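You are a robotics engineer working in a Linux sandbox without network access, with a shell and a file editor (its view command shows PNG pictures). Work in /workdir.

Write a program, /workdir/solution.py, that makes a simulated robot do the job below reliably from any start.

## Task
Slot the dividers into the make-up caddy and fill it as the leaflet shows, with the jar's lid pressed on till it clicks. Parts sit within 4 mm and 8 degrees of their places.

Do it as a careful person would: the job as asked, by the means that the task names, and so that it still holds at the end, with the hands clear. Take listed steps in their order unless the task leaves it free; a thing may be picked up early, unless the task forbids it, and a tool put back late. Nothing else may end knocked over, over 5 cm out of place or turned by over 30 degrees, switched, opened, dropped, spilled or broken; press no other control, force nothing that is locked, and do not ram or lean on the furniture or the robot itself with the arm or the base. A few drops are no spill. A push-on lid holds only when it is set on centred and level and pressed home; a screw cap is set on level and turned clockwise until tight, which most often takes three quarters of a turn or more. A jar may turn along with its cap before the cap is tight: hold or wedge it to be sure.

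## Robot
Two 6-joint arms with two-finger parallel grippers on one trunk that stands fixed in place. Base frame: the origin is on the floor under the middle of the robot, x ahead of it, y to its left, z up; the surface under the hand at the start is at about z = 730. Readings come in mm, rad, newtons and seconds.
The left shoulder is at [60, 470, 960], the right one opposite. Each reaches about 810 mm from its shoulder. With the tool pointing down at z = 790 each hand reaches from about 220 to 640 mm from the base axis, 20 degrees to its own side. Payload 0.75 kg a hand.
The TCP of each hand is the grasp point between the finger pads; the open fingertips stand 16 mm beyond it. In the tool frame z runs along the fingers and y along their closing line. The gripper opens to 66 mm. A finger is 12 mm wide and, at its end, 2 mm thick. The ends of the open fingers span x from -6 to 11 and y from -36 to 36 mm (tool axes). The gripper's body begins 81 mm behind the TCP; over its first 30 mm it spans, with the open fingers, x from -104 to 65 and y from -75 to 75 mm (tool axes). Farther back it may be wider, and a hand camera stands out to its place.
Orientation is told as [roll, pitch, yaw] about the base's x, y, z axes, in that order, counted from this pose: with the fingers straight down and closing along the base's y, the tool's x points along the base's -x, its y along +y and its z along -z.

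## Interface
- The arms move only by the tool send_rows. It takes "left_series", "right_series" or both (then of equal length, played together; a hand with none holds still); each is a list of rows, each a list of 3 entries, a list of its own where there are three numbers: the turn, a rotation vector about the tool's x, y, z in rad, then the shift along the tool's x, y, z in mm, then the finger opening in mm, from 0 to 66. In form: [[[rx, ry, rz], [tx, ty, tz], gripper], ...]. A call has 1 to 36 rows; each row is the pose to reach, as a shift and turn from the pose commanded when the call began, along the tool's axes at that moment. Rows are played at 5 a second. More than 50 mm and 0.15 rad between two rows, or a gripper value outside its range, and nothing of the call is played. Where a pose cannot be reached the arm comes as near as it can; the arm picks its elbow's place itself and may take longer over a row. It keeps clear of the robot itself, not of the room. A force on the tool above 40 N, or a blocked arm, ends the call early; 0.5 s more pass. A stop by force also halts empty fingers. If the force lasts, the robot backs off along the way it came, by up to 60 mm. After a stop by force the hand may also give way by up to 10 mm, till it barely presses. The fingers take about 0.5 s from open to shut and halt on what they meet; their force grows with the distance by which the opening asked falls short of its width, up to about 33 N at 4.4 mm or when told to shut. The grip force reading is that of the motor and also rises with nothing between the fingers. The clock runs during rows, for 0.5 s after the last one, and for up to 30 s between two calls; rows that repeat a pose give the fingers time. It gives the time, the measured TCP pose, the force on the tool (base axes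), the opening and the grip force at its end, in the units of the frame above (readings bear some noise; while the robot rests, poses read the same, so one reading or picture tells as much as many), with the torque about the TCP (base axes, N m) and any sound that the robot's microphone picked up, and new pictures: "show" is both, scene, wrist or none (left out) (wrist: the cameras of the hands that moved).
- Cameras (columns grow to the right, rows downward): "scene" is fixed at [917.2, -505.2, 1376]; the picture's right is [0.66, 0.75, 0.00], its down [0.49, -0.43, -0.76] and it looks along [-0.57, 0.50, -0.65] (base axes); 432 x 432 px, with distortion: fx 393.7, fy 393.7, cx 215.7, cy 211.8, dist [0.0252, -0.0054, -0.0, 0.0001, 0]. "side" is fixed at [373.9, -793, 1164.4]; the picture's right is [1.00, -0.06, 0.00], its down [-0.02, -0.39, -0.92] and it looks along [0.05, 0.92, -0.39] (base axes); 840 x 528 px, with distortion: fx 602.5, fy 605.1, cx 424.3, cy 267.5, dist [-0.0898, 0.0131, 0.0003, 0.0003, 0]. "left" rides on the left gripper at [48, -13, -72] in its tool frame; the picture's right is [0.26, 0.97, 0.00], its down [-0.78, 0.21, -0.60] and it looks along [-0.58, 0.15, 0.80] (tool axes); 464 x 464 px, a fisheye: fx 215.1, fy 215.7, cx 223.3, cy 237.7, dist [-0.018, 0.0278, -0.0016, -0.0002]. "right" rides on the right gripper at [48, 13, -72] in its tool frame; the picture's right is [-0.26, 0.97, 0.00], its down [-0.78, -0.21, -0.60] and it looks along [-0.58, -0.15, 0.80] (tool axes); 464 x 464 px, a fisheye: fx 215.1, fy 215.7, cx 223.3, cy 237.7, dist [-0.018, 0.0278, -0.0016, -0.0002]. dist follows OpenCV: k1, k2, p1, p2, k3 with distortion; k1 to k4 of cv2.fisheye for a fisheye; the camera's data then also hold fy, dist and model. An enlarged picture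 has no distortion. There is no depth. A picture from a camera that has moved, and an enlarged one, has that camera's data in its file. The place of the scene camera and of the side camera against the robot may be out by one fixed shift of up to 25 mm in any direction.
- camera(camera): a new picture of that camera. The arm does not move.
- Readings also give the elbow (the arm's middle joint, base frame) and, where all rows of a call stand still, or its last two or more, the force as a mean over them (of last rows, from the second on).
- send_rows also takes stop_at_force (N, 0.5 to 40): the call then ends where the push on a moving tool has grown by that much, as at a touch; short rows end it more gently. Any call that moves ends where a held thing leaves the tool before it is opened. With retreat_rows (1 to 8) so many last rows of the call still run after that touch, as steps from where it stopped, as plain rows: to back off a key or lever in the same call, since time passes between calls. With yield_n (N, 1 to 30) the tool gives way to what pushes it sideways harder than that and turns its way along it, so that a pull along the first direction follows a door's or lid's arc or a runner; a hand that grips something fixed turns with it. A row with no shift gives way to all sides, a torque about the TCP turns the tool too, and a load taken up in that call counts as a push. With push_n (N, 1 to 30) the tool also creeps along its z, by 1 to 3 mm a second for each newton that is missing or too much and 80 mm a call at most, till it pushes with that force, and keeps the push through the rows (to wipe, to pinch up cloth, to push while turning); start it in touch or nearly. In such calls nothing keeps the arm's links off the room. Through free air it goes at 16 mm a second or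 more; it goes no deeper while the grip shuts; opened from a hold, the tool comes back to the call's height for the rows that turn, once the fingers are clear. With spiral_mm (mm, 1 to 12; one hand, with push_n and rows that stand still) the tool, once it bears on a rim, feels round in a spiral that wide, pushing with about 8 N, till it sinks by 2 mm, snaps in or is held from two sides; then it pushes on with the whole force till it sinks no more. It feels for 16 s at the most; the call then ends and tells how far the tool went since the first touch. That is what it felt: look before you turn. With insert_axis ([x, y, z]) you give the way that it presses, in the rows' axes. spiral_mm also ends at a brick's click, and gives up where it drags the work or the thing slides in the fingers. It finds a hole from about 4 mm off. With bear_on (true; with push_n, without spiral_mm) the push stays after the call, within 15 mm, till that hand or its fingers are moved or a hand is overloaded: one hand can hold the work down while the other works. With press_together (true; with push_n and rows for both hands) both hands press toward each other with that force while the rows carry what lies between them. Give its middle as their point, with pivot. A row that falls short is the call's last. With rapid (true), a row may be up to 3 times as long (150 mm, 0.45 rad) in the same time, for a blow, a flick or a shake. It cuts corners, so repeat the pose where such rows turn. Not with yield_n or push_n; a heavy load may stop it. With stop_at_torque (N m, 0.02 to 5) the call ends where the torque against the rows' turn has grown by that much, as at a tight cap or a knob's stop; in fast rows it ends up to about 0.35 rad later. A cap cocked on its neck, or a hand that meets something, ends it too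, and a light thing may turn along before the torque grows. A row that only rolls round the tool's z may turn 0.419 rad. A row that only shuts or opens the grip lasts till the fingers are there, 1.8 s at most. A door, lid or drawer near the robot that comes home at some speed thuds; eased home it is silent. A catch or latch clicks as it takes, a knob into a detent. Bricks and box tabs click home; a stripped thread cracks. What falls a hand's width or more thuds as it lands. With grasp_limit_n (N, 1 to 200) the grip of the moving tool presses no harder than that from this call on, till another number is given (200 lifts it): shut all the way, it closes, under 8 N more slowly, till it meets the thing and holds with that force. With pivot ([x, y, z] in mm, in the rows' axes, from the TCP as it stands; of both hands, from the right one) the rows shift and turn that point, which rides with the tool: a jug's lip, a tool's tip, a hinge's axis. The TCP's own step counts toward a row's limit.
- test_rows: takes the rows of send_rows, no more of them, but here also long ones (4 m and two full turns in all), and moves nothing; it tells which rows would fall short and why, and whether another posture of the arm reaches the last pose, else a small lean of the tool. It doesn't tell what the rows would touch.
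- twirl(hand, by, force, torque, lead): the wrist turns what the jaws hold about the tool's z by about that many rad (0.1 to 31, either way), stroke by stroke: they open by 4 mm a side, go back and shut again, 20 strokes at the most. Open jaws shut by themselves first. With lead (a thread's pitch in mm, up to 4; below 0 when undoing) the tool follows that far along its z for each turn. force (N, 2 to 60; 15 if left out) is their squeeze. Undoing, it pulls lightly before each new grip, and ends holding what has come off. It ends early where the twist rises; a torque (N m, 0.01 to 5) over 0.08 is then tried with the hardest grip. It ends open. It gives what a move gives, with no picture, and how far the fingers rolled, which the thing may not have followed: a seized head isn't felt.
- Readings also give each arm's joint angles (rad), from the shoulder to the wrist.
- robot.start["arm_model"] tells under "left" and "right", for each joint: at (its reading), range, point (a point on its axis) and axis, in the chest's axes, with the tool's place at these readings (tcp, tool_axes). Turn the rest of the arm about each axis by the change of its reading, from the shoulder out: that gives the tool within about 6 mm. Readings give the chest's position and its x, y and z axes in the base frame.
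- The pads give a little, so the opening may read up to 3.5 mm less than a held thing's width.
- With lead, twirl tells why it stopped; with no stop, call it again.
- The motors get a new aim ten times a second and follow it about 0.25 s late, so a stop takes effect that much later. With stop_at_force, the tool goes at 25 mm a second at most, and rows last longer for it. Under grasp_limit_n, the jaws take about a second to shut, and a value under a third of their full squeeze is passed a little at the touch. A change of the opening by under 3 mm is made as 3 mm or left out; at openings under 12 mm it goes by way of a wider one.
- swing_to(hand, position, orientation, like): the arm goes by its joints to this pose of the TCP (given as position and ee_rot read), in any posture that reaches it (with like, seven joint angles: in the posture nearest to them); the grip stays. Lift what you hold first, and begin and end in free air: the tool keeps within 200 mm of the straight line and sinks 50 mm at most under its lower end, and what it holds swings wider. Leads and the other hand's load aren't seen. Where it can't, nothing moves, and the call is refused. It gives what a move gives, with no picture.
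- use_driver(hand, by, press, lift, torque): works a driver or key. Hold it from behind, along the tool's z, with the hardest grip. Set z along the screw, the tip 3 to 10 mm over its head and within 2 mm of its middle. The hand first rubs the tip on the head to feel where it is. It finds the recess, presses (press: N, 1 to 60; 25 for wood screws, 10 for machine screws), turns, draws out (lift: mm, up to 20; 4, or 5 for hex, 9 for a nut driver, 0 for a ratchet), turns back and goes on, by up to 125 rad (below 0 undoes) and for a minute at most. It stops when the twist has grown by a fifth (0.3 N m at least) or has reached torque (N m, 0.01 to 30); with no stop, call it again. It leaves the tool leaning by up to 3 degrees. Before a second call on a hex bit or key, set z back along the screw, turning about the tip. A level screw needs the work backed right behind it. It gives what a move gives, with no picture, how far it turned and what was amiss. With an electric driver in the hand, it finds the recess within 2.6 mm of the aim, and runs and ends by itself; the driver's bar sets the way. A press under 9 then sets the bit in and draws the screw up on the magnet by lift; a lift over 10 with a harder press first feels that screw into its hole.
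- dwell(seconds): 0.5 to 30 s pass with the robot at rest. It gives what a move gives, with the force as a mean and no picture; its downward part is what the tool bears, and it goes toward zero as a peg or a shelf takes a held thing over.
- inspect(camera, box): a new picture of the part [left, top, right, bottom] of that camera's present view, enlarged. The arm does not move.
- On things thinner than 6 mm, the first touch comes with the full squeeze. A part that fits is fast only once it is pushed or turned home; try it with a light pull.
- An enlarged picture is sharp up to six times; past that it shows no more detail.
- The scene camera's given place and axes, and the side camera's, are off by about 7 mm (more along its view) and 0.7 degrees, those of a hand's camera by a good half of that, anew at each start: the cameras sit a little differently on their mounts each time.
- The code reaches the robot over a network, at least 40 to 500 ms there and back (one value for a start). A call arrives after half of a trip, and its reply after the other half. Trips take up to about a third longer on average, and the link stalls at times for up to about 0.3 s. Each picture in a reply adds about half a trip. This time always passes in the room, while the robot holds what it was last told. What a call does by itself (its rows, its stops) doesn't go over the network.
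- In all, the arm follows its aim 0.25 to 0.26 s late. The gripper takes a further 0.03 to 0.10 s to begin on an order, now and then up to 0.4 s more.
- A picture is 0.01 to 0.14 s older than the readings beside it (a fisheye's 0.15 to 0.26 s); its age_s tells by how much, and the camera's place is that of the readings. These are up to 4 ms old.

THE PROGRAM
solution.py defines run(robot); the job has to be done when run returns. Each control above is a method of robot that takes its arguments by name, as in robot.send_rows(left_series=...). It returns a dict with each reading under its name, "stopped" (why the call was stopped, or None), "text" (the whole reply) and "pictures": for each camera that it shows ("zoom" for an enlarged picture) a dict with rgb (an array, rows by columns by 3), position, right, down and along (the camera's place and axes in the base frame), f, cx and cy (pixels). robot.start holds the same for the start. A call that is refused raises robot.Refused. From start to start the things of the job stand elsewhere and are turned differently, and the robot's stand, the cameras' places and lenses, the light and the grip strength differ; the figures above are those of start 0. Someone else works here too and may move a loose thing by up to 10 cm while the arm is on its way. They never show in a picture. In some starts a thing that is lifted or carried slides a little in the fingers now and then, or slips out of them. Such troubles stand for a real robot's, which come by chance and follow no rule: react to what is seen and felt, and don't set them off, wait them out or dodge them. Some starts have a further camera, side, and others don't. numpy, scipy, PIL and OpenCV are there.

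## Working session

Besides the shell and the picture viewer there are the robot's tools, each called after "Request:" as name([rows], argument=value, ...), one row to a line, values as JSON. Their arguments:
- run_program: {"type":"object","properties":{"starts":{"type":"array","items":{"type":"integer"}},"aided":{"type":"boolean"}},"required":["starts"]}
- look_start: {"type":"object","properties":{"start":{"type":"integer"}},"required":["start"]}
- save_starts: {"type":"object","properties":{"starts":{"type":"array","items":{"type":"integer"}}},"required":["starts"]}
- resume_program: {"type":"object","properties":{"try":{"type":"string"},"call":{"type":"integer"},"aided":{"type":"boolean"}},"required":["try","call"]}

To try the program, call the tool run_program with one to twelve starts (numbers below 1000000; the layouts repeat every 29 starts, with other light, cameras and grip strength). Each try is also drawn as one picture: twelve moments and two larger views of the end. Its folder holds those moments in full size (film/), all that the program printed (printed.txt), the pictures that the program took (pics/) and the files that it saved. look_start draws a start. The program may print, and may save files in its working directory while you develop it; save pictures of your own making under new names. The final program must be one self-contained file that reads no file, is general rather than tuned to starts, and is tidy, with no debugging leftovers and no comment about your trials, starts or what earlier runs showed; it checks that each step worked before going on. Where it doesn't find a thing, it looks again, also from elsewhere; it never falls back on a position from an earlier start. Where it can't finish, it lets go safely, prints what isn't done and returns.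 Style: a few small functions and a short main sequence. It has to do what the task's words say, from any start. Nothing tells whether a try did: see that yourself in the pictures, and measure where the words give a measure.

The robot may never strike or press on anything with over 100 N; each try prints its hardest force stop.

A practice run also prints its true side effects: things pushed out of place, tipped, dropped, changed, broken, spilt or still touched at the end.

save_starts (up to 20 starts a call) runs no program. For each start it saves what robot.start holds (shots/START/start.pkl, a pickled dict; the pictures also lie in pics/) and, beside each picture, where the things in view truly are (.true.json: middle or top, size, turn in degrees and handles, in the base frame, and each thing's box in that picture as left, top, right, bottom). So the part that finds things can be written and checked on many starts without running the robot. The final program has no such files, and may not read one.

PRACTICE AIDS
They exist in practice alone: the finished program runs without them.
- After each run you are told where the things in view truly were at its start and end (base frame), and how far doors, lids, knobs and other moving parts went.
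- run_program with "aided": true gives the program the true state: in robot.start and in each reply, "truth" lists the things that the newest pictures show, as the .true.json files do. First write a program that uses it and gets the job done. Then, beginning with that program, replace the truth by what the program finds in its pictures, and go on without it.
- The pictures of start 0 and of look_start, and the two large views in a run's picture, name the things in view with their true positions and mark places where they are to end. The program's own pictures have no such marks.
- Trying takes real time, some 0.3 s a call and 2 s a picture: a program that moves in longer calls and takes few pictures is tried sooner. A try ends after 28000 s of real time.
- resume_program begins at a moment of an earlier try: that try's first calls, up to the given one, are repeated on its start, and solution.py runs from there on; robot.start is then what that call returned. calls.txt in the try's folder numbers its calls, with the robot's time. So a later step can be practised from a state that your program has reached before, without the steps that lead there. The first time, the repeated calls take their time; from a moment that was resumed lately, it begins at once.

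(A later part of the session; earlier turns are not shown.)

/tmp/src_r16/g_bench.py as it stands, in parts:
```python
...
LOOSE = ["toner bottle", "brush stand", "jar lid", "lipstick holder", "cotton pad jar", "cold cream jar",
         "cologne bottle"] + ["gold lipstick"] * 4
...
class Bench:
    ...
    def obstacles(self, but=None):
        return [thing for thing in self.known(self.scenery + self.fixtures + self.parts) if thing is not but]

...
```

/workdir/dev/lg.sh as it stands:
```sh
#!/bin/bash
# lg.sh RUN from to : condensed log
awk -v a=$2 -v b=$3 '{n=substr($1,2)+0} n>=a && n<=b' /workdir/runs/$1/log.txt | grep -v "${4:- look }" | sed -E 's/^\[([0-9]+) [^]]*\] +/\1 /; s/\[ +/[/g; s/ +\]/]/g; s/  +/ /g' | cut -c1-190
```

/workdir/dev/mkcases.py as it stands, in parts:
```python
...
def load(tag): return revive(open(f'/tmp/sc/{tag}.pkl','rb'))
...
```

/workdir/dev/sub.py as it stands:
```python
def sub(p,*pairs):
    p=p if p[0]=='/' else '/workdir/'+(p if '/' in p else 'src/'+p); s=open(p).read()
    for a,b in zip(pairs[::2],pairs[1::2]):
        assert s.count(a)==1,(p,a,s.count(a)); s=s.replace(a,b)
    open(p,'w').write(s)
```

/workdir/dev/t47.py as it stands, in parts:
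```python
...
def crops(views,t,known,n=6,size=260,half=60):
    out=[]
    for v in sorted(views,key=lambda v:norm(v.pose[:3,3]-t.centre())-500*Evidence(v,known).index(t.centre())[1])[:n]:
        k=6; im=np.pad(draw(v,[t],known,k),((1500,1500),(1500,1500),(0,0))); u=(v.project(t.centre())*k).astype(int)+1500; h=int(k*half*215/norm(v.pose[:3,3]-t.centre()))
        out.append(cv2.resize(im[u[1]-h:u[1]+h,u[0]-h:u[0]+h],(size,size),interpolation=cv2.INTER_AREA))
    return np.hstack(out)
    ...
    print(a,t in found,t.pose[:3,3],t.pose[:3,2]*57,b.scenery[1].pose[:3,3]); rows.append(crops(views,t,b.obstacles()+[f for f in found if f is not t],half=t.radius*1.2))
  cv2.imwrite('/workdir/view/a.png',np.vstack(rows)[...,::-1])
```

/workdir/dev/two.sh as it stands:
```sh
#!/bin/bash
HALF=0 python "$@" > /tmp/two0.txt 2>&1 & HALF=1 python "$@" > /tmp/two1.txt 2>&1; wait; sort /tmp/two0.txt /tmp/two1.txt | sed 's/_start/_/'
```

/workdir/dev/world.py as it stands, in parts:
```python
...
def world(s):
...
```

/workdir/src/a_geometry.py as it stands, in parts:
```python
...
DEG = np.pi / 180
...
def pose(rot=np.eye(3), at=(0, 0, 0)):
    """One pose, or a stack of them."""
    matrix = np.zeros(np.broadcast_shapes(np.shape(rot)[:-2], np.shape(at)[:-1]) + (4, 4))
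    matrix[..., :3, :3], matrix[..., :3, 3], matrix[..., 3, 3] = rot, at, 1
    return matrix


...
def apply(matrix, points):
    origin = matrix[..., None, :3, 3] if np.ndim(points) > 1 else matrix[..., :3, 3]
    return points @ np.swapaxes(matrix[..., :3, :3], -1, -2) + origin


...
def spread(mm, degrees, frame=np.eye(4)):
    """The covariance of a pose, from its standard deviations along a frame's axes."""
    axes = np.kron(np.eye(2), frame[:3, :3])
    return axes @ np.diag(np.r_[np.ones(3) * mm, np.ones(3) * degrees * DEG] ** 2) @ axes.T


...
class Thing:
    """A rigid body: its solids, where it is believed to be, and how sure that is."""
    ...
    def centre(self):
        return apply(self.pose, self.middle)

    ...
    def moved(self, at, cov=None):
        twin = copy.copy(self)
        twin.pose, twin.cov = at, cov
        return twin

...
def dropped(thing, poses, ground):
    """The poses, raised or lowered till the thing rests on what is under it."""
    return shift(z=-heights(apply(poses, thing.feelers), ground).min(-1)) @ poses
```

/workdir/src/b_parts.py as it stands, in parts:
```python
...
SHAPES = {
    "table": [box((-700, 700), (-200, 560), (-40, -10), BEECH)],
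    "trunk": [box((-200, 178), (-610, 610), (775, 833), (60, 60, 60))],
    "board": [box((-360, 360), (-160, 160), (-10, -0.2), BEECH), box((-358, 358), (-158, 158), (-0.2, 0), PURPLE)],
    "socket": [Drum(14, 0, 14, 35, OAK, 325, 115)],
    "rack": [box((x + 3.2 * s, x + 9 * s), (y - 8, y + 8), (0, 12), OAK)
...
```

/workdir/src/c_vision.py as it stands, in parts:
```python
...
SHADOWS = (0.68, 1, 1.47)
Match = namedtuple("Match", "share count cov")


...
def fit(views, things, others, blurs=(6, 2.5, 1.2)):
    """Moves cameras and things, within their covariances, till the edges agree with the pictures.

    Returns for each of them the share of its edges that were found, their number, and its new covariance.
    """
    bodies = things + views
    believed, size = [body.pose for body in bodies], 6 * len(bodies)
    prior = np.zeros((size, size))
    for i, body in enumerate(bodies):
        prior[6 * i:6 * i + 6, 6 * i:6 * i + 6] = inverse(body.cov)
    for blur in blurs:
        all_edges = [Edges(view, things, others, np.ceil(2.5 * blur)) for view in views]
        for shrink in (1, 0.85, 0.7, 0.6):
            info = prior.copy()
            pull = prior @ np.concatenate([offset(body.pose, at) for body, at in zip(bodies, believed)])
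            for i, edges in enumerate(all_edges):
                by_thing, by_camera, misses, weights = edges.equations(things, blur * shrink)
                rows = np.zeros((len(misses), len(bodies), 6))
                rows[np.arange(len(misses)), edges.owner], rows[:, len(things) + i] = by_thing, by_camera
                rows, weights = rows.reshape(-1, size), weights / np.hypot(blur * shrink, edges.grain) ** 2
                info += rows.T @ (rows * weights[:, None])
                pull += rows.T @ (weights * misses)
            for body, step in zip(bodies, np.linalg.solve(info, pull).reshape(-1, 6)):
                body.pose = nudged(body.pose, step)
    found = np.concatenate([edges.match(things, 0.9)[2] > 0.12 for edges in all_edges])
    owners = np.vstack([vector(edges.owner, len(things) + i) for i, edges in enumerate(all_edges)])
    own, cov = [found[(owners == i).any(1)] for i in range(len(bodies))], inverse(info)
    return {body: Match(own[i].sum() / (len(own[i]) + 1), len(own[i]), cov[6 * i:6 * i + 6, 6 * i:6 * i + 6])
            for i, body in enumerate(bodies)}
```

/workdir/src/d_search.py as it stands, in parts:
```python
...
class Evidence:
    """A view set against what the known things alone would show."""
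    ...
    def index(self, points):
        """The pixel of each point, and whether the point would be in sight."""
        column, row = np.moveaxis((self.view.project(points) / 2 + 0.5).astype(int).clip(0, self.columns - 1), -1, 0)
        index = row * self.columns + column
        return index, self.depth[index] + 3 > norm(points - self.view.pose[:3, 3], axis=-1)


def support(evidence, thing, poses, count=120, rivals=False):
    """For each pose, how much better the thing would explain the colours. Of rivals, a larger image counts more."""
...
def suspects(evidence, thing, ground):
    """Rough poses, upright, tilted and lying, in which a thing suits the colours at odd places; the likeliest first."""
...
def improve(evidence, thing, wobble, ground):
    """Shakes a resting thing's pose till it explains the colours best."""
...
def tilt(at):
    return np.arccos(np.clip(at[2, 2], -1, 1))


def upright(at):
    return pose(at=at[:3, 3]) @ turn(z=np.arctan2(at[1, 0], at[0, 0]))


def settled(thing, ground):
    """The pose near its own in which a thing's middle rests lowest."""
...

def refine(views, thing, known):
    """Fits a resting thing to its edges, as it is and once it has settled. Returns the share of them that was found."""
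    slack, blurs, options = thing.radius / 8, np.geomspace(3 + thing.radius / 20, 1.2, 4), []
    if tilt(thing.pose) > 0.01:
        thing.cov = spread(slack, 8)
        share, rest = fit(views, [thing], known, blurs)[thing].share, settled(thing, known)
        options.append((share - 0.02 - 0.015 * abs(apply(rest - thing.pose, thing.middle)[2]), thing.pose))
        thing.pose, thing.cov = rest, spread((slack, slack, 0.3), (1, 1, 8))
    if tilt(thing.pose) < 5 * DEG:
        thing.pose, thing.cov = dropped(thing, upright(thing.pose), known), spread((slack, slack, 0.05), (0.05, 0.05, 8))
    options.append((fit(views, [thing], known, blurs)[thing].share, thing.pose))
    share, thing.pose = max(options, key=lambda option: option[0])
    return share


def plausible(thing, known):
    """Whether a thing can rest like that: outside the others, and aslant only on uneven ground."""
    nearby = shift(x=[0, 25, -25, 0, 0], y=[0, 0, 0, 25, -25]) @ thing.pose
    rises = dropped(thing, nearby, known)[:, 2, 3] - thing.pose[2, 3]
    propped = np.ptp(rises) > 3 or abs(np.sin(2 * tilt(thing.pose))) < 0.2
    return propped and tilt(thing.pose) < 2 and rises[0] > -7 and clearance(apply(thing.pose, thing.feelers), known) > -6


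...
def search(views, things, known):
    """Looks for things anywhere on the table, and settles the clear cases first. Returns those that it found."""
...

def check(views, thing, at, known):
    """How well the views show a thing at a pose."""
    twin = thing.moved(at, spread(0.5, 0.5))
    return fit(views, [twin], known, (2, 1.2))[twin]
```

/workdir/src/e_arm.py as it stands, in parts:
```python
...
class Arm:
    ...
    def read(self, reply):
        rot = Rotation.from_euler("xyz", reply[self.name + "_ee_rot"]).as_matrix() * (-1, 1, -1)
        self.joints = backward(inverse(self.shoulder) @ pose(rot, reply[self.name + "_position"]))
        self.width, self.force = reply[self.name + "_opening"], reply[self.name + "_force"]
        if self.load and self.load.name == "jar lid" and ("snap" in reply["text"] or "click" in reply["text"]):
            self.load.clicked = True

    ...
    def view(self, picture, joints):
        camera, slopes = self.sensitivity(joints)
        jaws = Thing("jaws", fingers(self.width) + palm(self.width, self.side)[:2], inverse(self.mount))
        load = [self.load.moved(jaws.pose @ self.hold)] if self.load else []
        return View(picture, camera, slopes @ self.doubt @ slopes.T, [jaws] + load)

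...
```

```bash
cd /workdir/dev && time EXTRA="gold lipstick" SEEDS=1 ./two.sh sb.py '_0$'
```

```text
013_0_0  WRONG gold lips [-589.  333.    0.] d456 t93/0 0.72 [0.72 28s] |
013_11_0  (gold  0.52) [0.86 27s] |
013_17_0  (gold  0.61) [0.91 21s] |
013_1_0  gold lips MISSED 0.55 [0.88 24s] |
013_20_0  WRONG brush sta [-168.  157.   -1.] d3 t6/0 0.94 (gold  0.35) [0.92 23s] |
013_22_0  WRONG brush sta [-222.  139.    0.] d1 t6/0 0.85 WRONG gold lips [-616.  342.    0.] d565 t90/0 0.83 [0.83 29s] |
013_2_0  (gold  0.46) [0.92 22s] |
013_3_0  WRONG gold lips [-324. -170.    2.] d114 t91/0 0.93 [0.87 22s] |
013_4_0  (gold  0.39) [0.77 34s] |
013_5_0  WRONG brush sta [-233.  132.   -1.] d3 t5/0 1.02 (gold  0.55) [0.90 24s] |
013_6_0  (gold  0.50) [0.90 20s] |
013_7_0  (gold  0.62) [0.91 22s] |
015_100_0  WRONG gold lips [-516.  429.   -0.] d512 t89/0 0.71 [0.71 30s] |
015_101_0  WRONG brush sta [-185.  146.   -1.] d2 t6/0 0.88 (gold  0.49) [0.88 25s] |
015_102_0  (gold  0.43) [0.85 35s] |
015_103_0  (gold  0.42) [0.93 27s] |
015_105_0  WRONG gold lips [-319. -169.    4.] d311 t93/0 0.83 [0.83 42s] |
015_106_0  (gold  0.47) [0.78 39s] |
015_108_0  WRONG toner bot [154. 272.  24.] d27 t95/67 0.86 gold lips MISSED 0.65 WRONG gold lips [-603.  346.  -10.] d551 t0/0 0.74 [0.74 37s] |
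015_110_0  WRONG brush sta [-134.  181.   -7.] d4 t6/13 1.03 (gold  0.51) [0.91 26s] |
015_111_0  (gold  0.60) [0.91 24s] |
015_96_0  WRONG brush sta [-274. -114.   -0.] d2 t5/0 0.97 (gold  0.55) [0.91 24s] |
015_97_0  (gold  0.44) [0.89 30s] |
015_99_0  WRONG brush sta [-168.  136.   -1.] d3 t6/0 0.96 (gold  0.67) [0.95 26s] |
018_119_0  WRONG gold lips [-338. -171.    0.] d72 t90/0 0.73 [0.73 30s] |
018_120_0  (gold  0.46) [0.81 38s] |
018_123_0  WRONG brush sta [-195.  162.   -1.] d3 t8/0 0.96 (gold  0.56) [0.91 28s] |
018_126_0  (gold  0.47) [0.88 31s] |
018_128_0  WRONG brush sta [-169.  135.   -0.] d2 t5/0 0.98 (gold  0.67) [0.86 29s] |
018_129_0  (gold  0.67) [0.76 46s] |
018_132_0  (gold  0.48) [0.92 27s] |
018_134_0  (gold  0.53) [0.94 29s] |
018_137_0  (gold  0.48) [0.87 41s] |
018_141_0  WRONG gold lips [-598.  305.    0.] d648 t90/0 0.72 [0.72 31s] |
018_143_0  gold lips MISSED 0.52 [0.86 28s] |
018_144_0  (gold  0.49) [0.86 30s] |
real	8m51.767s
user	15m12.078s
sys	1m16.717s
```

```bash
cd /workdir/dev && cat > t53.py <<'E'
"""python t53.py TAG:name[:seed] : trace of candidates for one thing, all others at their true poses"""
from mkcases import *
from t47 import crops
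rows=[]
for a in sys.argv[1:]:
    tag,name,*seed=a.split(':'); tag=tag.replace('_','_start',1); b,views,tr=load(tag); lab.DICE=np.random.default_rng(int((seed or [0])[0])+1)
    s=int(tag.split('start')[1].split('_')[0])%29; W=world(s)[2]; extra=name[0]=='+'; name=name.strip('+')
    known=b.obstacles(); known+=search(views,b.lost[:1],known); T=[p for p in W if name in p.name][0]
    known+=[p for p in W if p.name in LOOSE and (extra or p is not T)]; t=Thing(T.name,SHAPES[T.name]); ev=[Evidence(v,known) for v in views]; print(a,T.centre(),T.pose[:3,2]*57); best=(0,None)
    for at,w in suspects(ev,t,known)[:int(os.environ.get('N',14))]:
        twin=t.moved(at); c0=twin.centre()
        nearest = sorted(ev, key=lambda one: norm(one.view.pose[:3, 3] - at[:3, 3]) - 500 * one.index(twin.centre())[1])[:4 + int(t.radius / 35)]
        s0=support(ev,t,at,24); improve(nearest,twin,w,known); c1=twin.centre(); a1=twin.pose[:3,2]*57; V=[o.view for o in nearest]
        sh=refine(V,twin,known); m=check(V,twin,twin.pose,known); M=check(views,twin,twin.pose,known)
        if sh>.55: print('  ',c0.round(),w,'%.2f'%s0,'->',c1.round(),a1.round(),'->',twin.centre().round(),(twin.pose[:3,2]*57).round(),'sh %.2f %.2f/%d all %.2f/%d col %.2f'%(sh,*m[:2],*M[:2],support(ev,twin,twin.pose)),plausible(twin,known))
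        if sh>best[0]: best=(sh,twin)
    rows.append(crops(views,best[1],known,half=t.radius*1.3,size=220))
cv2.imwrite('/workdir/view/a.png',np.vstack(rows)[...,::-1])
E
rm -f ../view/a.png; N=4 python t53.py 013_20_0:stand 018_123_0:stand 015_110_0:stand 015_108_0:toner; cp ../view/a.png ../view/b.png; python t53.py 013_22_0:+gold 013_3_0:+gold 015_105_0:+gold 018_141_0:+gold
```

```text
013_20_0:stand [-168.   151.6   28.1] [ 0.  0. 57.]
   [-168.  164.   28.] 0 1.23 -> [-166.  154.   28.] [ 0.  0. 57.] -> [-167.  152.   28.] [-0.  0. 57.] sh 0.70 0.70/494 all 0.72/599 col 1.35 True
   [-168.  164.   28.] 0.2 1.23 -> [-167.  151.   29.] [-2.  1. 57.] -> [-167.  154.   26.] [ 1. -6. 57.] sh 0.74 0.80/450 all 0.82/538 col 1.37 False
   [-152.  188.   18.] 0 0.68 -> [-166.  151.   28.] [ 0.  0. 57.] -> [-167.  151.   28.] [ 0. -0. 57.] sh 0.74 0.76/500 all 0.78/605 col 1.37 True
018_123_0:stand [-197.3  157.    28.1] [ 0.  0. 57.]
   [-192.  164.   28.] 0 1.06 -> [-194.  159.   28.] [ 0.  0. 57.] -> [-195.  156.   28.] [ 0. -0. 57.] sh 0.66 0.83/417 all 0.83/429 col 1.18 True
   [-192.  164.   28.] 0.2 1.06 -> [-196.  157.   28.] [-0.  1. 57.] -> [-195.  155.   28.] [ 2. -1. 57.] sh 0.80 0.84/421 all 0.85/433 col 1.19 True
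   [-208.  188.   18.] 0 0.68 -> [-194.  157.   28.] [ 0.  0. 57.] -> [-195.  154.   28.] [ 0. -0. 57.] sh 0.72 0.80/423 all 0.80/439 col 1.20 True
015_110_0:stand [-135.6  181.3   23. ] [ 0.  12.8 55.5]
   [-128.  180.   28.] 0 1.27 -> [-132.  187.   18.] [ 0.  0. 57.] -> [-134.  188.   18.] [ 0.  0. 57.] sh 0.74 0.76/395 all 0.78/494 col 1.23 True
   [-128.  180.   28.] 0.2 1.19 -> [-132.  182.   24.] [-0. 12. 56.] -> [-134.  182.   22.] [ 1. 12. 56.] sh 0.81 0.82/327 all 0.84/425 col 1.33 True
   [-144.  204.   18.] 0 1.03 -> [-134.  188.   18.] [ 0.  0. 57.] -> [-134.  188.   18.] [ 0.  0. 57.] sh 0.77 0.81/412 all 0.79/497 col 1.42 True
015_108_0:toner [160.5 234.3  37. ] [-7.7 51.9 22.3]
   [160. 228.  49.] 0.2 0.04 -> [171. 183.  52.] [ 4. -7. 57.] -> [175. 175.  56.] [ 12. -12.  54.] sh 0.62 0.74/18 all 0.74/18 col 0.02 True
013_22_0:+gold [ 129.3 -143.9   35. ] [ 0.  0. 57.]
013_3_0:+gold [ 213.7 -156.9   35. ] [ 0.  0. 57.]
   [-480.  388.   -0.] 0.2 0.20 -> [-484.  391.    0.] [53. 20.  1.] -> [-481.  395.   -0.] [53. 21.  1.] sh 0.58 0.50/31 all 0.50/31 col 0.24 True
   [-208. -180.   25.] 0 0.06 -> [-209. -186.   25.] [ 0.  0. 57.] -> [-208. -188.   25.] [-0.  0. 57.] sh 0.80 0.80/4 all 0.80/4 col 0.04 False
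   [-328. -164.   35.] 0 0.01 -> [-322. -172.   25.] [ 0.  0. 57.] -> [-325. -169.   25.] [-0.  0. 57.] sh 0.67 0.40/4 all 0.40/4 col 0.04 False
   [-312. -164.   10.] 0.2 0.14 -> [-301. -179.    5.] [ 50. -25. -12.] -> [-301. -183.    5.] [ 49. -27. -11.] sh 0.77 0.80/4 all 0.80/4 col 0.11 True
   [-208. -180.   25.] 0.2 0.10 -> [-195. -189.   12.] [ 48. -22.  21.] -> [-198. -196.    3.] [ 51. -25.   6.] sh 0.60 0.60/4 all 0.57/6 col 0.00 True
   [-328. -164.   35.] 0.2 0.06 -> [-343. -170.   26.] [-7.  6. 56.] -> [-338. -168.   25.] [ 0.  0. 57.] sh 0.67 0.67/2 all 0.67/2 col 0.05 False
   [-528.  420.   25.] 0.2 0.00 -> [-506.  431.   14.] [  7. -51.  25.] -> [-506.  430.   14.] [  8. -51.  24.] sh 0.62 0.75/3 all 0.75/3 col -0.02 False
015_105_0:+gold [227.4 101.1  35. ] [ 0.  0. 57.]
   [-320. -164.   35.] 0 0.41 -> [-327. -170.   25.] [ 0.  0. 57.] -> [-328. -170.   25.] [-0.  0. 57.] sh 0.80 0.83/5 all 0.88/7 col 0.23 False
   [-320. -164.   35.] 0.2 0.41 -> [-330. -165.   25.] [-40.   4.  40.] -> [-339. -165.   16.] [-48.  15.  28.] sh 0.76 0.72/17 all 0.67/26 col 0.17 True
   [-424.  300.   25.] 0 0.02 -> [-432.  335.   25.] [ 0.  0. 57.] -> [-430.  334.   25.] [ 0.  0. 57.] sh 0.56 0.56/44 all 0.56/54 col -0.18 True
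   [-232. -180.   25.] 0 -0.12 -> [-254. -187.   25.] [ 0.  0. 57.] -> [-254. -185.   25.] [ 0.  0. 57.] sh 0.75 0.57/6 all 0.56/8 col 0.11 False
   [-360. -156.   10.] 0.2 0.12 -> [-342. -165.    9.] [-57.   5.   3.] -> [-344. -170.    2.] [-57.   5.   3.] sh 0.77 0.69/12 all 0.75/15 col 0.25 True
018_141_0:+gold [232.5 -50.8  35. ] [ 0.  0. 57.]
   [-552.  308.   -0.] 0.2 0.23 -> [-554.  317.    1.] [56.  8. -1.] -> [-561.  312.    0.] [57.  3.  0.] sh 0.56 0.60/14 all 0.70/26 col 0.16 True
   [-560.  340.   -0.] 0.2 0.05 -> [-545.  313.    1.] [57.  3. -2.] -> [-555.  302.    0.] [56. -8.  0.] sh 0.56 0.53/33 all 0.53/33 col -0.01 True
```

View /workdir/view/a.png

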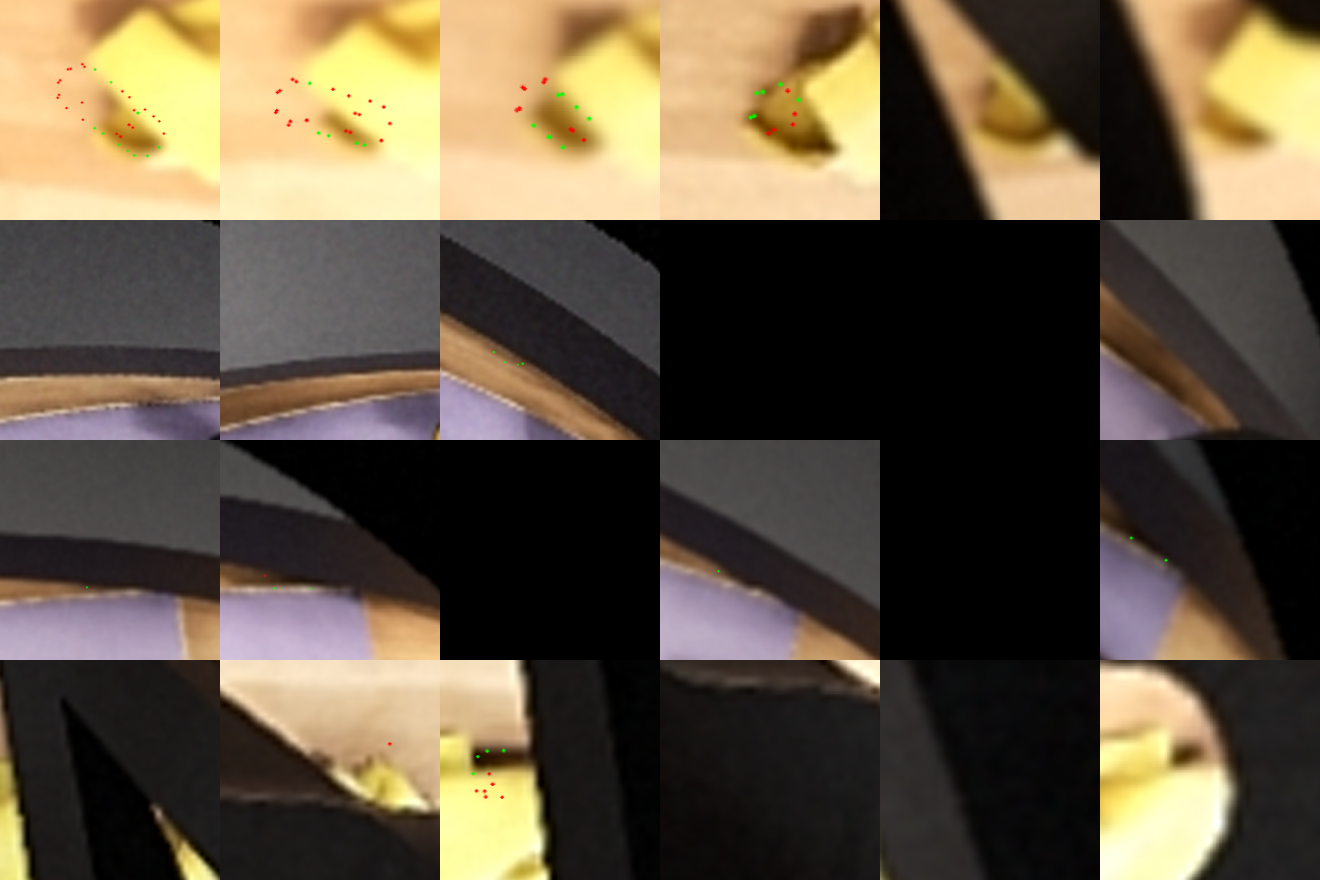

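View /workdir/view/b.png

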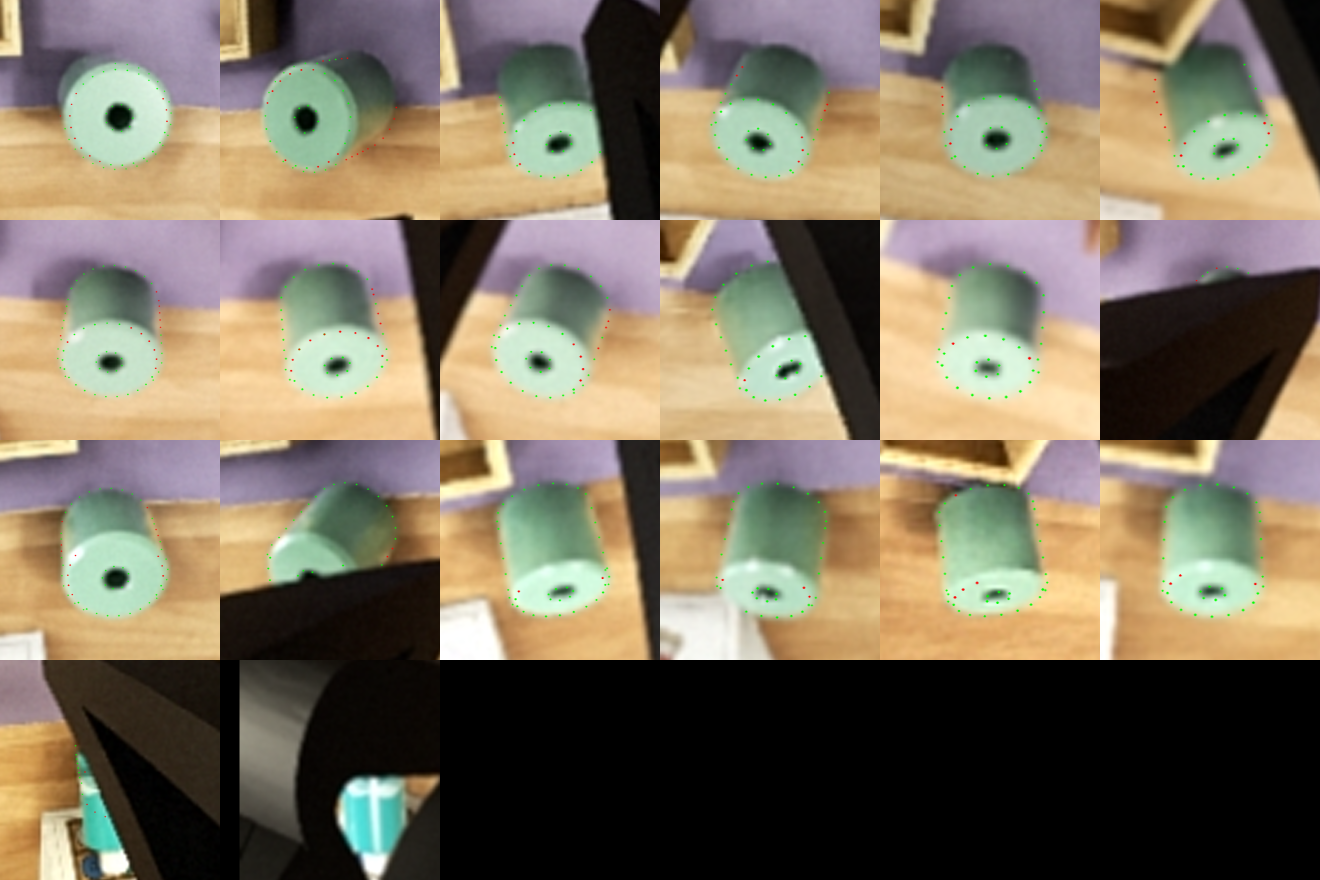

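```bash
cd /workdir/dev && python - <<'E'
from sub import sub
s=open('/workdir/src/d_search.py').read(); a=s.index('def refine'); b=s.index('def plausible')
s=s[:a]+'''def agreement(views, thing, known, blurs):
    """Fits a thing to its edges, and leaves the views as they are."""
    views = [copy.copy(view) for view in views]
    for view in views:
        view.cov = view.cov + spread(0.5, 0.05)
    return fit(views, [thing], known, blurs)[thing]


def refine(views, thing, known):
    """Fits a resting thing, as it is and once it has settled. Returns how well its edges bear that out."""
    slack, blurs, options = thing.radius / 8, np.geomspace(3 + thing.radius / 20, 1.2, 4), []
    if tilt(thing.pose) > 0.01:
        thing.cov = spread(slack, 8)
        match, rest = agreement(views, thing, known, blurs), settled(thing, known)
        options.append((match.worth - 0.02 - 0.01 * norm(apply(rest - thing.pose, thing.feelers), axis=1).max(), thing.pose))
        thing.pose, thing.cov = rest, spread((slack, slack, 0.3), (1, 1, 8))
    if tilt(thing.pose) < 5 * DEG:
        thing.pose, thing.cov = dropped(thing, upright(thing.pose), known), spread((slack, slack, 0.05), (0.05, 0.05, 8))
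    options.append((agreement(views, thing, known, blurs).worth, thing.pose))
    worth, thing.pose = max(options, key=lambda option: option[0])
    return worth


'''+s[b:]
a=s.index('def check')
s=s[:a]+'''def check(views, thing, at, known):
    """How well the views show a thing at a pose."""
    return agreement(views, thing.moved(at, spread(0.5, 0.5)), known, (2, 1.2))
'''
open('/workdir/src/d_search.py','w').write(s)
sub('c_vision.py','''Match = namedtuple("Match", "share count cov")
''','''

class Match(namedtuple("Match", "share count cov")):
    """The share of a body's edges that a fit has found, their number, and the body's new covariance."""

    @property
    def worth(self):
        return self.share * min(self.count / 70, 1)
''','''till the edges agree with the pictures.

    Returns for each of them the share of its edges that were found, their number, and its new covariance.
    """''','''till the edges agree with the pictures. Returns their matches."""''')
E
time EXTRA="gold lipstick" SEEDS=1 ./two.sh sb.py '_0$'
```

```text
013_0_0  (gold  0.37) [0.82 30s] |
013_11_0  (gold  0.50) [0.87 26s] |
013_17_0  (gold  0.63) [0.94 24s] |
013_1_0  (gold  0.57) [0.88 30s] |
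013_20_0  (gold  0.40) [0.90 28s] |
013_22_0  (gold  0.42) [0.77 33s] |
013_2_0  (gold  0.35) [0.89 26s] |
013_3_0  (gold  0.40) [0.89 23s] |
013_4_0  (gold  0.14) [0.79 39s] |
013_5_0  (gold  0.46) [0.88 26s] |
013_6_0  (gold  0.48) [0.87 22s] |
013_7_0  WRONG gold lips [-552.  299.   -0.] d318 t90/90 0.72 [0.72 24s] |
015_100_0  (gold  0.36) [0.84 30s] |
015_101_0  (gold  0.45) [0.87 24s] |
015_102_0  (gold  0.41) [0.85 28s] |
015_103_0  (gold  0.42) [0.93 25s] |
015_105_0  (gold  0.24) [0.85 43s] |
015_106_0  (gold  0.47) [0.79 38s] |
015_108_0  toner bot MISSED 0.20 gold lips MISSED 0.46 [0.73 39s] |
015_110_0  (gold  0.39) [0.92 27s] |
015_111_0  (gold  0.53) [0.92 23s] |
015_96_0  (gold  0.57) [0.91 25s] |
015_97_0  (gold  0.39) [0.90 26s] |
015_99_0  (gold  0.48) [0.94 27s] |
018_119_0  (gold  0.53) [0.89 27s] |
018_120_0  (gold  0.37) [0.78 38s] |
018_123_0  (gold  0.50) [0.85 23s] |
018_126_0  (gold  0.47) [0.86 22s] |
018_128_0  (gold  0.38) [0.87 22s] |
018_129_0  (gold  0.25) [0.80 34s] |
018_132_0  (gold  0.51) [0.92 23s] |
018_134_0  (gold  0.43) [0.91 18s] |
018_137_0  WRONG toner bot [161. 273.  27.] d25 t96/67 0.72 (gold  0.40) [0.72 29s] |
018_141_0  (gold  0.57) [0.89 23s] |
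018_143_0  (gold  0.49) [0.87 20s] |
018_144_0  (gold  0.47) [0.85 23s] |
real	8m23.077s
user	14m38.861s
sys	1m11.733s
```

```bash
cd /workdir/dev && grep -nE "SURVEY|TROUBLE|PLAN|DONE|MOVE" ../runs/018_start120/log.txt | sed -E 's/short\[.*(blush[^]]*\]).*(stand[^]]*\]).*tray/\1 \2 tray/' | cut -c1-130 | sed -n '14,75p'
```

```text
353:[258 577s c109] DONE brush stand in tray [ 0.5 -0.3  0. ] tray [ 2.  43.9]
354:[258 577s c109] MOVE jar lid to cotton pad jar
404:[297 666s c120] DONE closed jar in tray [-0.3 -0.8  0. ] tray [ 0.4 43.3]
405:[297 666s c120] MOVE blusher brush to brush stand
482:[356 802s c131] DONE blusher brush in brush stand [-0.3 -0.4  0. ] tray [ 1.2 44. ]
483:[356 802s c131] MOVE lipstick holder to tray
533:[394 884s c138] DONE lipstick holder in tray [ 0.2  1.  -0. ] tray [ 1.5 44.2]
534:[394 884s c138] MOVE cold cream jar to tray
577:[426 957s c144] DONE cold cream jar in tray [ 0.1 -1.1  0. ] tray [ 1.5 44.2]
578:[426 957s c144] MOVE cologne bottle to tray
633:[469 1052s c152] DONE cologne bottle in tray [-0.7 -0.6  0. ] tray [ 1.6 43.9]
634:[469 1052s c152] MOVE gold lipstick to lipstick holder
678:[502 1125s c160] DONE gold lipstick in lipstick holder [ 0.8  0.3 -0. ] tray [ 2.4 43.9]
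679:[502 1125s c160] MOVE gold lipstick to lipstick holder
725:[537 1210s c167] DONE gold lipstick in lipstick holder [ 0.8  0.7 -0. ] tray [ 3.1 43.1]
726:[537 1210s c167] MOVE gold lipstick to lipstick holder
787:[583 1300s c179] DONE gold lipstick in lipstick holder [ 1.3 -0.3 -0. ] tray [ 3.7 43.3]
788:[583 1300s c179] MOVE gold lipstick to lipstick holder
814:[603 1343s c185] DONE gold lipstick in lipstick holder [ 0.2 -0.5 -0. ] tray [ 3.5 43.8]
815:[603 1343s c185] MOVE gold lipstick to lipstick holder
866:[642 1429s c194] DONE gold lipstick in lipstick holder [ 0.1  0.  -0. ] tray [ 3.9 43.7]
893:[665 1488s c198] SURVEY lost [] blush[-77  79  20] stand[-77  79   6] tray[ 3 44  0]
894:[665 1488s c199] PLAN blush  blush:1.4
895:[665 1488s c199] MOVE blusher brush to brush stand
925:[688 1541s c210] DONE blusher brush in brush stand [ 0.6  0.3 -0. ] tray [ 2.6 44.1]
951:[711 1600s c213] SURVEY lost [] blush[-78  80  20] stand[-78  80   6] tray[ 3 44  0]
952:[711 1600s c214] PLAN blush  blush:1.3
953:[711 1600s c214] MOVE blusher brush to brush stand
980:[732 1649s c221] DONE blusher brush in brush stand [ 0.4 -0.6 -0. ] tray [ 2.3 44.3]
1006:[755 1707s c225] SURVEY lost [] blush[-78  79  20] stand[-78  79   6] tray[ 3 44  0]
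1007:[755 1707s c226] PLAN blush  blush:1.4
1008:[755 1707s c226] MOVE blusher brush to brush stand
1032:[774 1755s c232] DONE blusher brush in brush stand [ 0.5 -0.3 -0. ] tray [ 1.8 44.2]
1059:[797 1814s c236] SURVEY lost [] blush[-78  81  20] stand[-78  81   6] tray[ 3 44  0]
1060:[797 1814s c237] PLAN blush  blush:1.3
1061:[797 1814s c237] MOVE blusher brush to brush stand
1098:[825 1874s c253] DONE blusher brush in brush stand [ 0.5  0.2 -0. ] tray [ 2. 44.]
1125:[848 1933s c256] SURVEY lost [] blush[-79  79  20] stand[-79  79   6] tray[ 3 44  0]
1126:[848 1933s c258] PLAN blush  blush:1.3
1127:[848 1933s c258] MOVE blusher brush to brush stand
1153:[868 1981s c267] DONE blusher brush in brush stand [ 0.7 -0.4 -0. ] tray [ 1.9 44. ]
1181:[891 2040s c271] SURVEY lost [] blush[-79  80  20] stand[-79  80   6] tray[ 3 44  0]
1182:[891 2040s c272] PLAN blush  blush:1.3
1183:[891 2040s c272] MOVE blusher brush to brush stand
1208:[910 2083s c279] DONE blusher brush in brush stand [ 0.9  0.1 -0. ] tray [ 2.  44.1]
1235:[933 2142s c283] SURVEY lost [] blush[-79  80  20] stand[-79  80   6] tray[ 4 44  0]
1236:[933 2142s c284] PLAN blush  blush:1.3
1237:[933 2142s c284] MOVE blusher brush to brush stand
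1267:[956 2190s c290] DONE blusher brush in brush stand [ 1.   0.2 -0. ] tray [ 2.3 44. ]
1294:[979 2249s c294] SURVEY lost [] blush[-79  78  20] stand[-79  78   6] tray[ 3 44  0]
1295:[979 2249s c295] PLAN blush  blush:1.4
1296:[979 2249s c295] MOVE blusher brush to brush stand
1324:[1001 2298s c301] DONE blusher brush in brush stand [ 0.7  0.1 -0. ] tray [ 2.2 44. ]
1351:[1024 2357s c304] SURVEY lost [] blush[-78  78  20] stand[-78  78   6] tray[ 4 44  0]
1352:[1024 2357s c305] PLAN blush  blush:1.4
1353:[1024 2357s c305] MOVE blusher brush to brush stand
1378:[1043 2400s c312] DONE blusher brush in brush stand [ 0.4 -0.8 -0. ] tray [ 2.3 43.9]
1405:[1066 2459s c316] SURVEY lost [] blush[-75  79  20] stand[-75  79   6] tray[ 3 44  0]
```

```bash
cd /workdir/dev && cat tr.py | head -20; ./lg.sh 018_start120 711 755 zzz | cut -c1-170; python tr.py 018_start120 "brush stand" 250 800 | cut -c1-1500
```

```text
"""python tr.py RUN name from to : true pose changes of a thing"""
from ev import *
R=recs(sys.argv[1]); last=None
for i in range(int(sys.argv[3]),min(len(R),int(sys.argv[4]))):
    now=[(t['centre'],t['yaw'],t['tilt']) for t in R[i][2].get('truth',[]) if sys.argv[2] in t['name']]
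    if now and now!=last: print(i,R[i][0][:4],*now); last=now
711 r 24r at [614.1 -143.2 283.1] off [-0.9 1.8 -6.9][-0.3 1. 0.1] F [8.3 -0.5 2.1] w 66.0
711 look l 0.87/653 [-0.4 -0.6 0.1][-0. -0.1 0.1] cream 0.95/21[-1.5 -0.1 -0.] gold 0.58/25
711 look l 0.92/144 [0.3 0.4 0.7][0.1 0. -0.1] stand 0.69/28[-2.1 3.2 -0.]
711 look l 0.73/1058 [0.9 0.6 -0.6][-0.2 0.2 -0.1] short 0.37/45 handl 0.43/119 stand 0.54/83[-2. -1.6 0.] gold 0.74/30[-0.8 0.9 0.]
711 look l 0.84/816 [-1.2 0.3 -0.1][-0.1 -0.1 0.] short 0.57/20 stand 0.42/68 cream 0.57/20 colog 0.60/46
711 look r 0.98/199 [0.6 0.4 -0.3][-0.1 -0.2 0.] 
711 look r 0.79/425 [0.2 1.3 1.4][-0. 0.1 0.2] handl 0.55/50 cream 0.76/70[-1.4 0.5 0.]
711 look r 0.87/372 [-0.2 -0.1 0.1][-0.1 -0.1 -0.1] 
711 look r 0.84/677 [-1.5 0.5 0.7][0.1 0.2 -0.1] short 0.54/25
711 check short [-34.6 43.5 6.] 0.49/88
711 check stand [-77.6 80.2 6.] 0.55/252
711 SURVEY lost [] short[41 45 6] short[-35 43 6] handl[3 44 6] blush[-78 80 20] toner[3 81 6] stand[-78 80 6] holde[-73 9 6] close[78 80 6] cream[80 9 6] colog[3 8 6] go
711 PLAN blush blush:1.3
711 MOVE blusher brush to brush stand
711 grasp blusher brush cost 1.3 left Grip(x=0, z=68, width=12, opening=40) lean 12
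712 l 18r at [-78.6 80.1 185.] off [-1.4 -0.9 -3.4][-0.3 0.3 0.5] F [2.4 -1.3 4.1] w 40.0
713 look l 0.73/1285 [0.1 -0.5 0.][0.1 -0.1 0.1] short 0.58/35 handl 0.51/142 stand 0.39/146 colog 0.56/128
714 l 6r at [-76.1 78.6 178.2] off [1.1 -2.3 -0.2][-0. 0.1 -0.4] F [2.1 -0.8 4.2] w 40.0
715 l 9r at [-76.8 79.2 178.1] off [0.4 -1.8 -0.3][-0.3 -0.2 -0.] F [1.9 -1. 4.5] w 40.0
716 l 8r at [-77.7 80.6 179.5] off [-0.5 -0.3 1.][0. -0.1 -0.] F [3. -1.6 5.3] w 40.0
717 l 11r at [-76.9 81.9 98.9] off [0.3 0.9 0.5][0.1 -0.2 -0.1] F [1.7 -2.3 4.2] w 40.0
718 look l 0.69/1100 [-0.4 0.4 -1.2][0. 0. 0.] short 0.36/43 stand 0.37/212 cream 0.65/36[2.6 -0.1 0.]
719 l 3r at [-78.3 81.7 96.] off [-0.6 0.4 -1.3][-0.1 -0.1 -0.1] F [-3.7 1.8 2.9] w 12.1
720 r 28r at [62.7 -12.5 221.9] off [-0.9 0.5 3.9][0.5 -0.1 -0.1] F [0.9 2.7 1.1] w 66.0
721 look r 0.85/1006 [1.1 -0.5 -2.3][0. 0. 0.] short 0.35/36 cream 0.90/60[-3.5 0.8 0.]
722 l 3r at [-77.2 83.8 97.2] off [-0.2 0.9 0.4][-0. -0.1 0.1] F [-11.3 7.4 0.6] w 12.1
723 l 3r at [-77.2 83.9 96.9] off [-0.2 1. 0.1][-0. -0.1 0.1] F [-10.9 6.4 1.1] w 12.1
724 look l 0.65/1035 [0.2 0.4 0.4][-0. -0. -0.1] short 0.21/38 handl 0.57/123 stand 0.37/205 close 0.86/34[-1.3 0.4 -0.]
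725 look r zoom 0.88/1042 [-0.2 -0. -0.7][0.1 0. 0.] stand 0.71/132[-0.3 1.6 -0.]
725 exam 0.65/88 0.90/9 [0.5 1.3 1.3][-0.2 0.1 -0.1] part at [-77.5 83.4 20.4] tilt [0. 0.2] yaw 1.4
725 HOME True
726 l 5r at [-73.3 80.2 96.3] off [0.2 1.3 -0.5][0.1 0.1 0.3] F [12.8 -5.4 -1.8] w 12.1
727 look l 0.64/1024 [0.2 -0.1 0.1][-0. 0. -0.] short 0.23/34 stand 0.40/196 holde 0.83/88[-0.4 1.3 -0.] cream 0.58/35 colog 0.69/70[-0.9 1.2 -0.] gold 0.68/76[-0.4 1.2 -
728 look r zoom 0.88/1047 [-0.2 0.2 -0.1][0. -0. 0.] stand 0.73/122[3.8 -3. -0.] holde 0.97/149[0.4 -1.1 -0.] colog 0.84/63[0.9 -1.1 -0.] gold 0.98/58[0.4 -1.2 0.] gold 0
728 exam 0.68/92 0.90/9 [-0.5 -1.8 0.1][-1. 0.3 -0.] part at [-74.5 77.8 19.6] tilt [0.5 1.1] yaw 1.7
729 l 3r at [-71.8 78.6 96.7] off [1.6 -0.2 -0.2][-0. -0.1 0.] F [11.2 -5.4 -3.4] w 40.0
730 l 13r at [-70.6 78.6 185.3] off [1.2 -0. -1.3][-0.2 0. -0.3] F [-0.2 0.8 -5.6] w 40.0
731 look l 0.68/1286 [-0.1 -0.6 0.5][0. 0. 0.] short 0.43/20 short 0.51/42 handl 0.39/141 stand 0.39/140 close 0.80/63[1.5 -0.4 -0.] cream 0.56/84[1.9 -1.8 -0.]
732 look r zoom 0.87/1149 [-0.1 0. -0.1][-0. 0. -0.] stand 0.77/127[0.3 1.9 -0.]
732 exam 0.87/60 0.80/99 [0.8 1.4 0.2][1.1 -0.6 0.] part at [-73.7 79.2 19.9] tilt [-0.1 -0.] yaw 1.7
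732 DONE blusher brush in brush stand [0.4 -0.6 -0.] tray [2.3 44.3]
733 l 3r at [-70.5 77.9 185.9] off [1.4 -0.1 -1.2][-0.2 0. -0.3] F [-0.6 1.3 -7.1] w 40.0
734 l 4r at [-69.3 78.2 205.] off [1.1 0.3 -0.9][0.1 -0.1 0.] F [-1. 0.7 -6.] w 40.0
735 r 3r at [63.2 -12.9 218.9] off [-0.9 0.5 3.9][0.5 -0.1 -0.1] F [0.7 1.4 0.8] w 66.0
736 r 5r at [82.7 -14.2 215.] off [-0.5 -1.4 -4.][-0.1 -0.4 -0.] F [10.9 14.3 -0.3] w 66.0
737 r 27r at [615.7 -145. 290.6] off [0.7 -0. 0.6][-0.1 -0.1 0.2] F [2.6 0.3 -0.9] w 66.0
738 l 16r at [-323.1 -27.9 267.5] off [0.9 1.3 -2.5][-0.2 -0.5 0.2] F [5.3 -0.1 -0.6] w 66.0
740 l 9r at [-332.3 119.1 241.3] off [-1.4 -2.2 1.3][-0. 0.1 -0.2] F [-14.7 -1.2 -4.3] w 66.0
742 l 12r at [-103.9 105.8 239.9] off [1.3 0.2 -0.1][0.1 0.3 0.4] F [-15.6 7.8 -4.5] w 66.0
744 l 10r at [-104.8 -38.5 240.1] off [-2.3 2.3 0.1][0.2 0.2 -0.3] F [10.7 -5.2 1.7] w 66.0
746 l 13r at [-283.4 -143.7 291.] off [1.6 1.3 1.][0.3 -0.4 -0.3] F [7.3 -1.5 1.9] w 66.0
747 r 17r at [290. -36.6 269.2] off [1.8 1.7 -0.8][-0. -0.5 -0.1] F [0.8 0.4 0.9] w 66.0
749 r 10r at [338.7 65.1 212.7] off [-3. -2.6 -4.6][-0.7 0.1 0.] F [-8.2 -4.9 -3.9] w 66.0
751 r 12r at [215.6 -11.9 196.8] off [2.3 2.3 6.7][0.9 0.2 0.] F [-8.4 -8. -4.8] w 66.0
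753 r 10r at [153.3 -103.8 201.2] off [2.5 -2. -21.6][-1.3 -2.1 -0.] F [0. -0.6 -4.6] w 66.0
755 r 24r at [615.6 -143.7 290.4] off [0.6 1.3 0.4][1.1 2.6 0.3] F [4.3 0.7 2.9] w 66.0
755 look l 0.83/625 [0.9 -0.7 0.][0.1 0.1 0.2] stand 0.48/65
755 look l 0.83/215 [0.6 -0.1 0.][0. 0.1 -0.1] stand 0.56/60[-0.5 1.5 -0.]
755 look l 0.74/1080 [-0.9 1.4 -0.2][-0.1 -0. -0.1] short 0.41/40 handl 0.39/81 stand 0.51/91[-3.6 -1.7 0.] colog 0.56/103[-0.4 1.2 0.]
755 look l 0.82/913 [-0.8 -0.1 0.7][-0.1 -0.1 -0.] short 0.48/30 stand 0.36/77
755 look r 0.97/305 [0.6 0.1 0.6][-0.2 -0.2 0.] 
755 look r 0.78/417 [1. -0.5 0.][0. 0. 0.2] handl 0.52/47
755 look r 0.89/392 [-0.2 0.7 -0.3][-0.1 0.1 -0.1] 
755 look r 0.86/632 [-0.5 -0.6 0.1][0. 0. -0.1] 
755 check short [-35. 43.4 6.] 0.52/109
755 check stand [-77.8 79.2 6.] 0.51/299
755 SURVEY lost [] short[41 45 6] short[-35 43 6] handl[3 44 6] blush[-78 79 20] toner[2 81 6] stand[-78 79 6] holde[-73 9 6] close[77 80 6] cream[79 9 6] colog[3 8 6] go
755 PLAN blush blush:1.4
755 MOVE blusher brush to brush stand
755 grasp blusher brush cost 1.4 left Grip(x=0, z=68, width=12, opening=40) lean 12
250 insp ([515.0, 247.0, 781.0], -160.0, 1)
251 send ([515.0, 246.0, 774.0], -160.0, 0)
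255 send ([515.0, 245.0, 774.0], -160.0, 0)
344 send ([516.0, 245.0, 774.0], -160.0, 0)
347 send ([517.0, 244.0, 774.0], -160.0, 0)
350 send ([516.0, 245.0, 774.0], -160.0, 0)
672 send ([518.0, 248.0, 774.0], -160.0, 0)
679 send ([518.0, 247.0, 774.0], -160.0, 0)
682 send ([517.0, 246.0, 774.0], -161.0, 0)
684 insp ([517.0, 245.0, 774.0], -161.0, 0)
719 send ([519.0, 250.0, 774.0], -161.0, 0)
722 send ([520.0, 249.0, 774.0], -161.0, 0)
726 send ([518.0, 245.0, 774.0], -162.0, 0)
727 came ([517.0, 245.0, 774.0], -162.0, 0)
```

```bash
cd /workdir/dev && rm -f ../view/a.png; python - <<'E'
import cv2,numpy as np
D='/workdir/runs/018_start120/ov/'
a=cv2.imread(D+'713.jpg')[100:560,220:680]; b=cv2.imread(D+'718.jpg')[150:610,220:680]; c=cv2.imread(D+'725.jpg')
cv2.imwrite('/workdir/view/a.png',np.hstack([cv2.resize(i,(620,620)) for i in (a,b,c)]))
E
```

```text
(no output)
```

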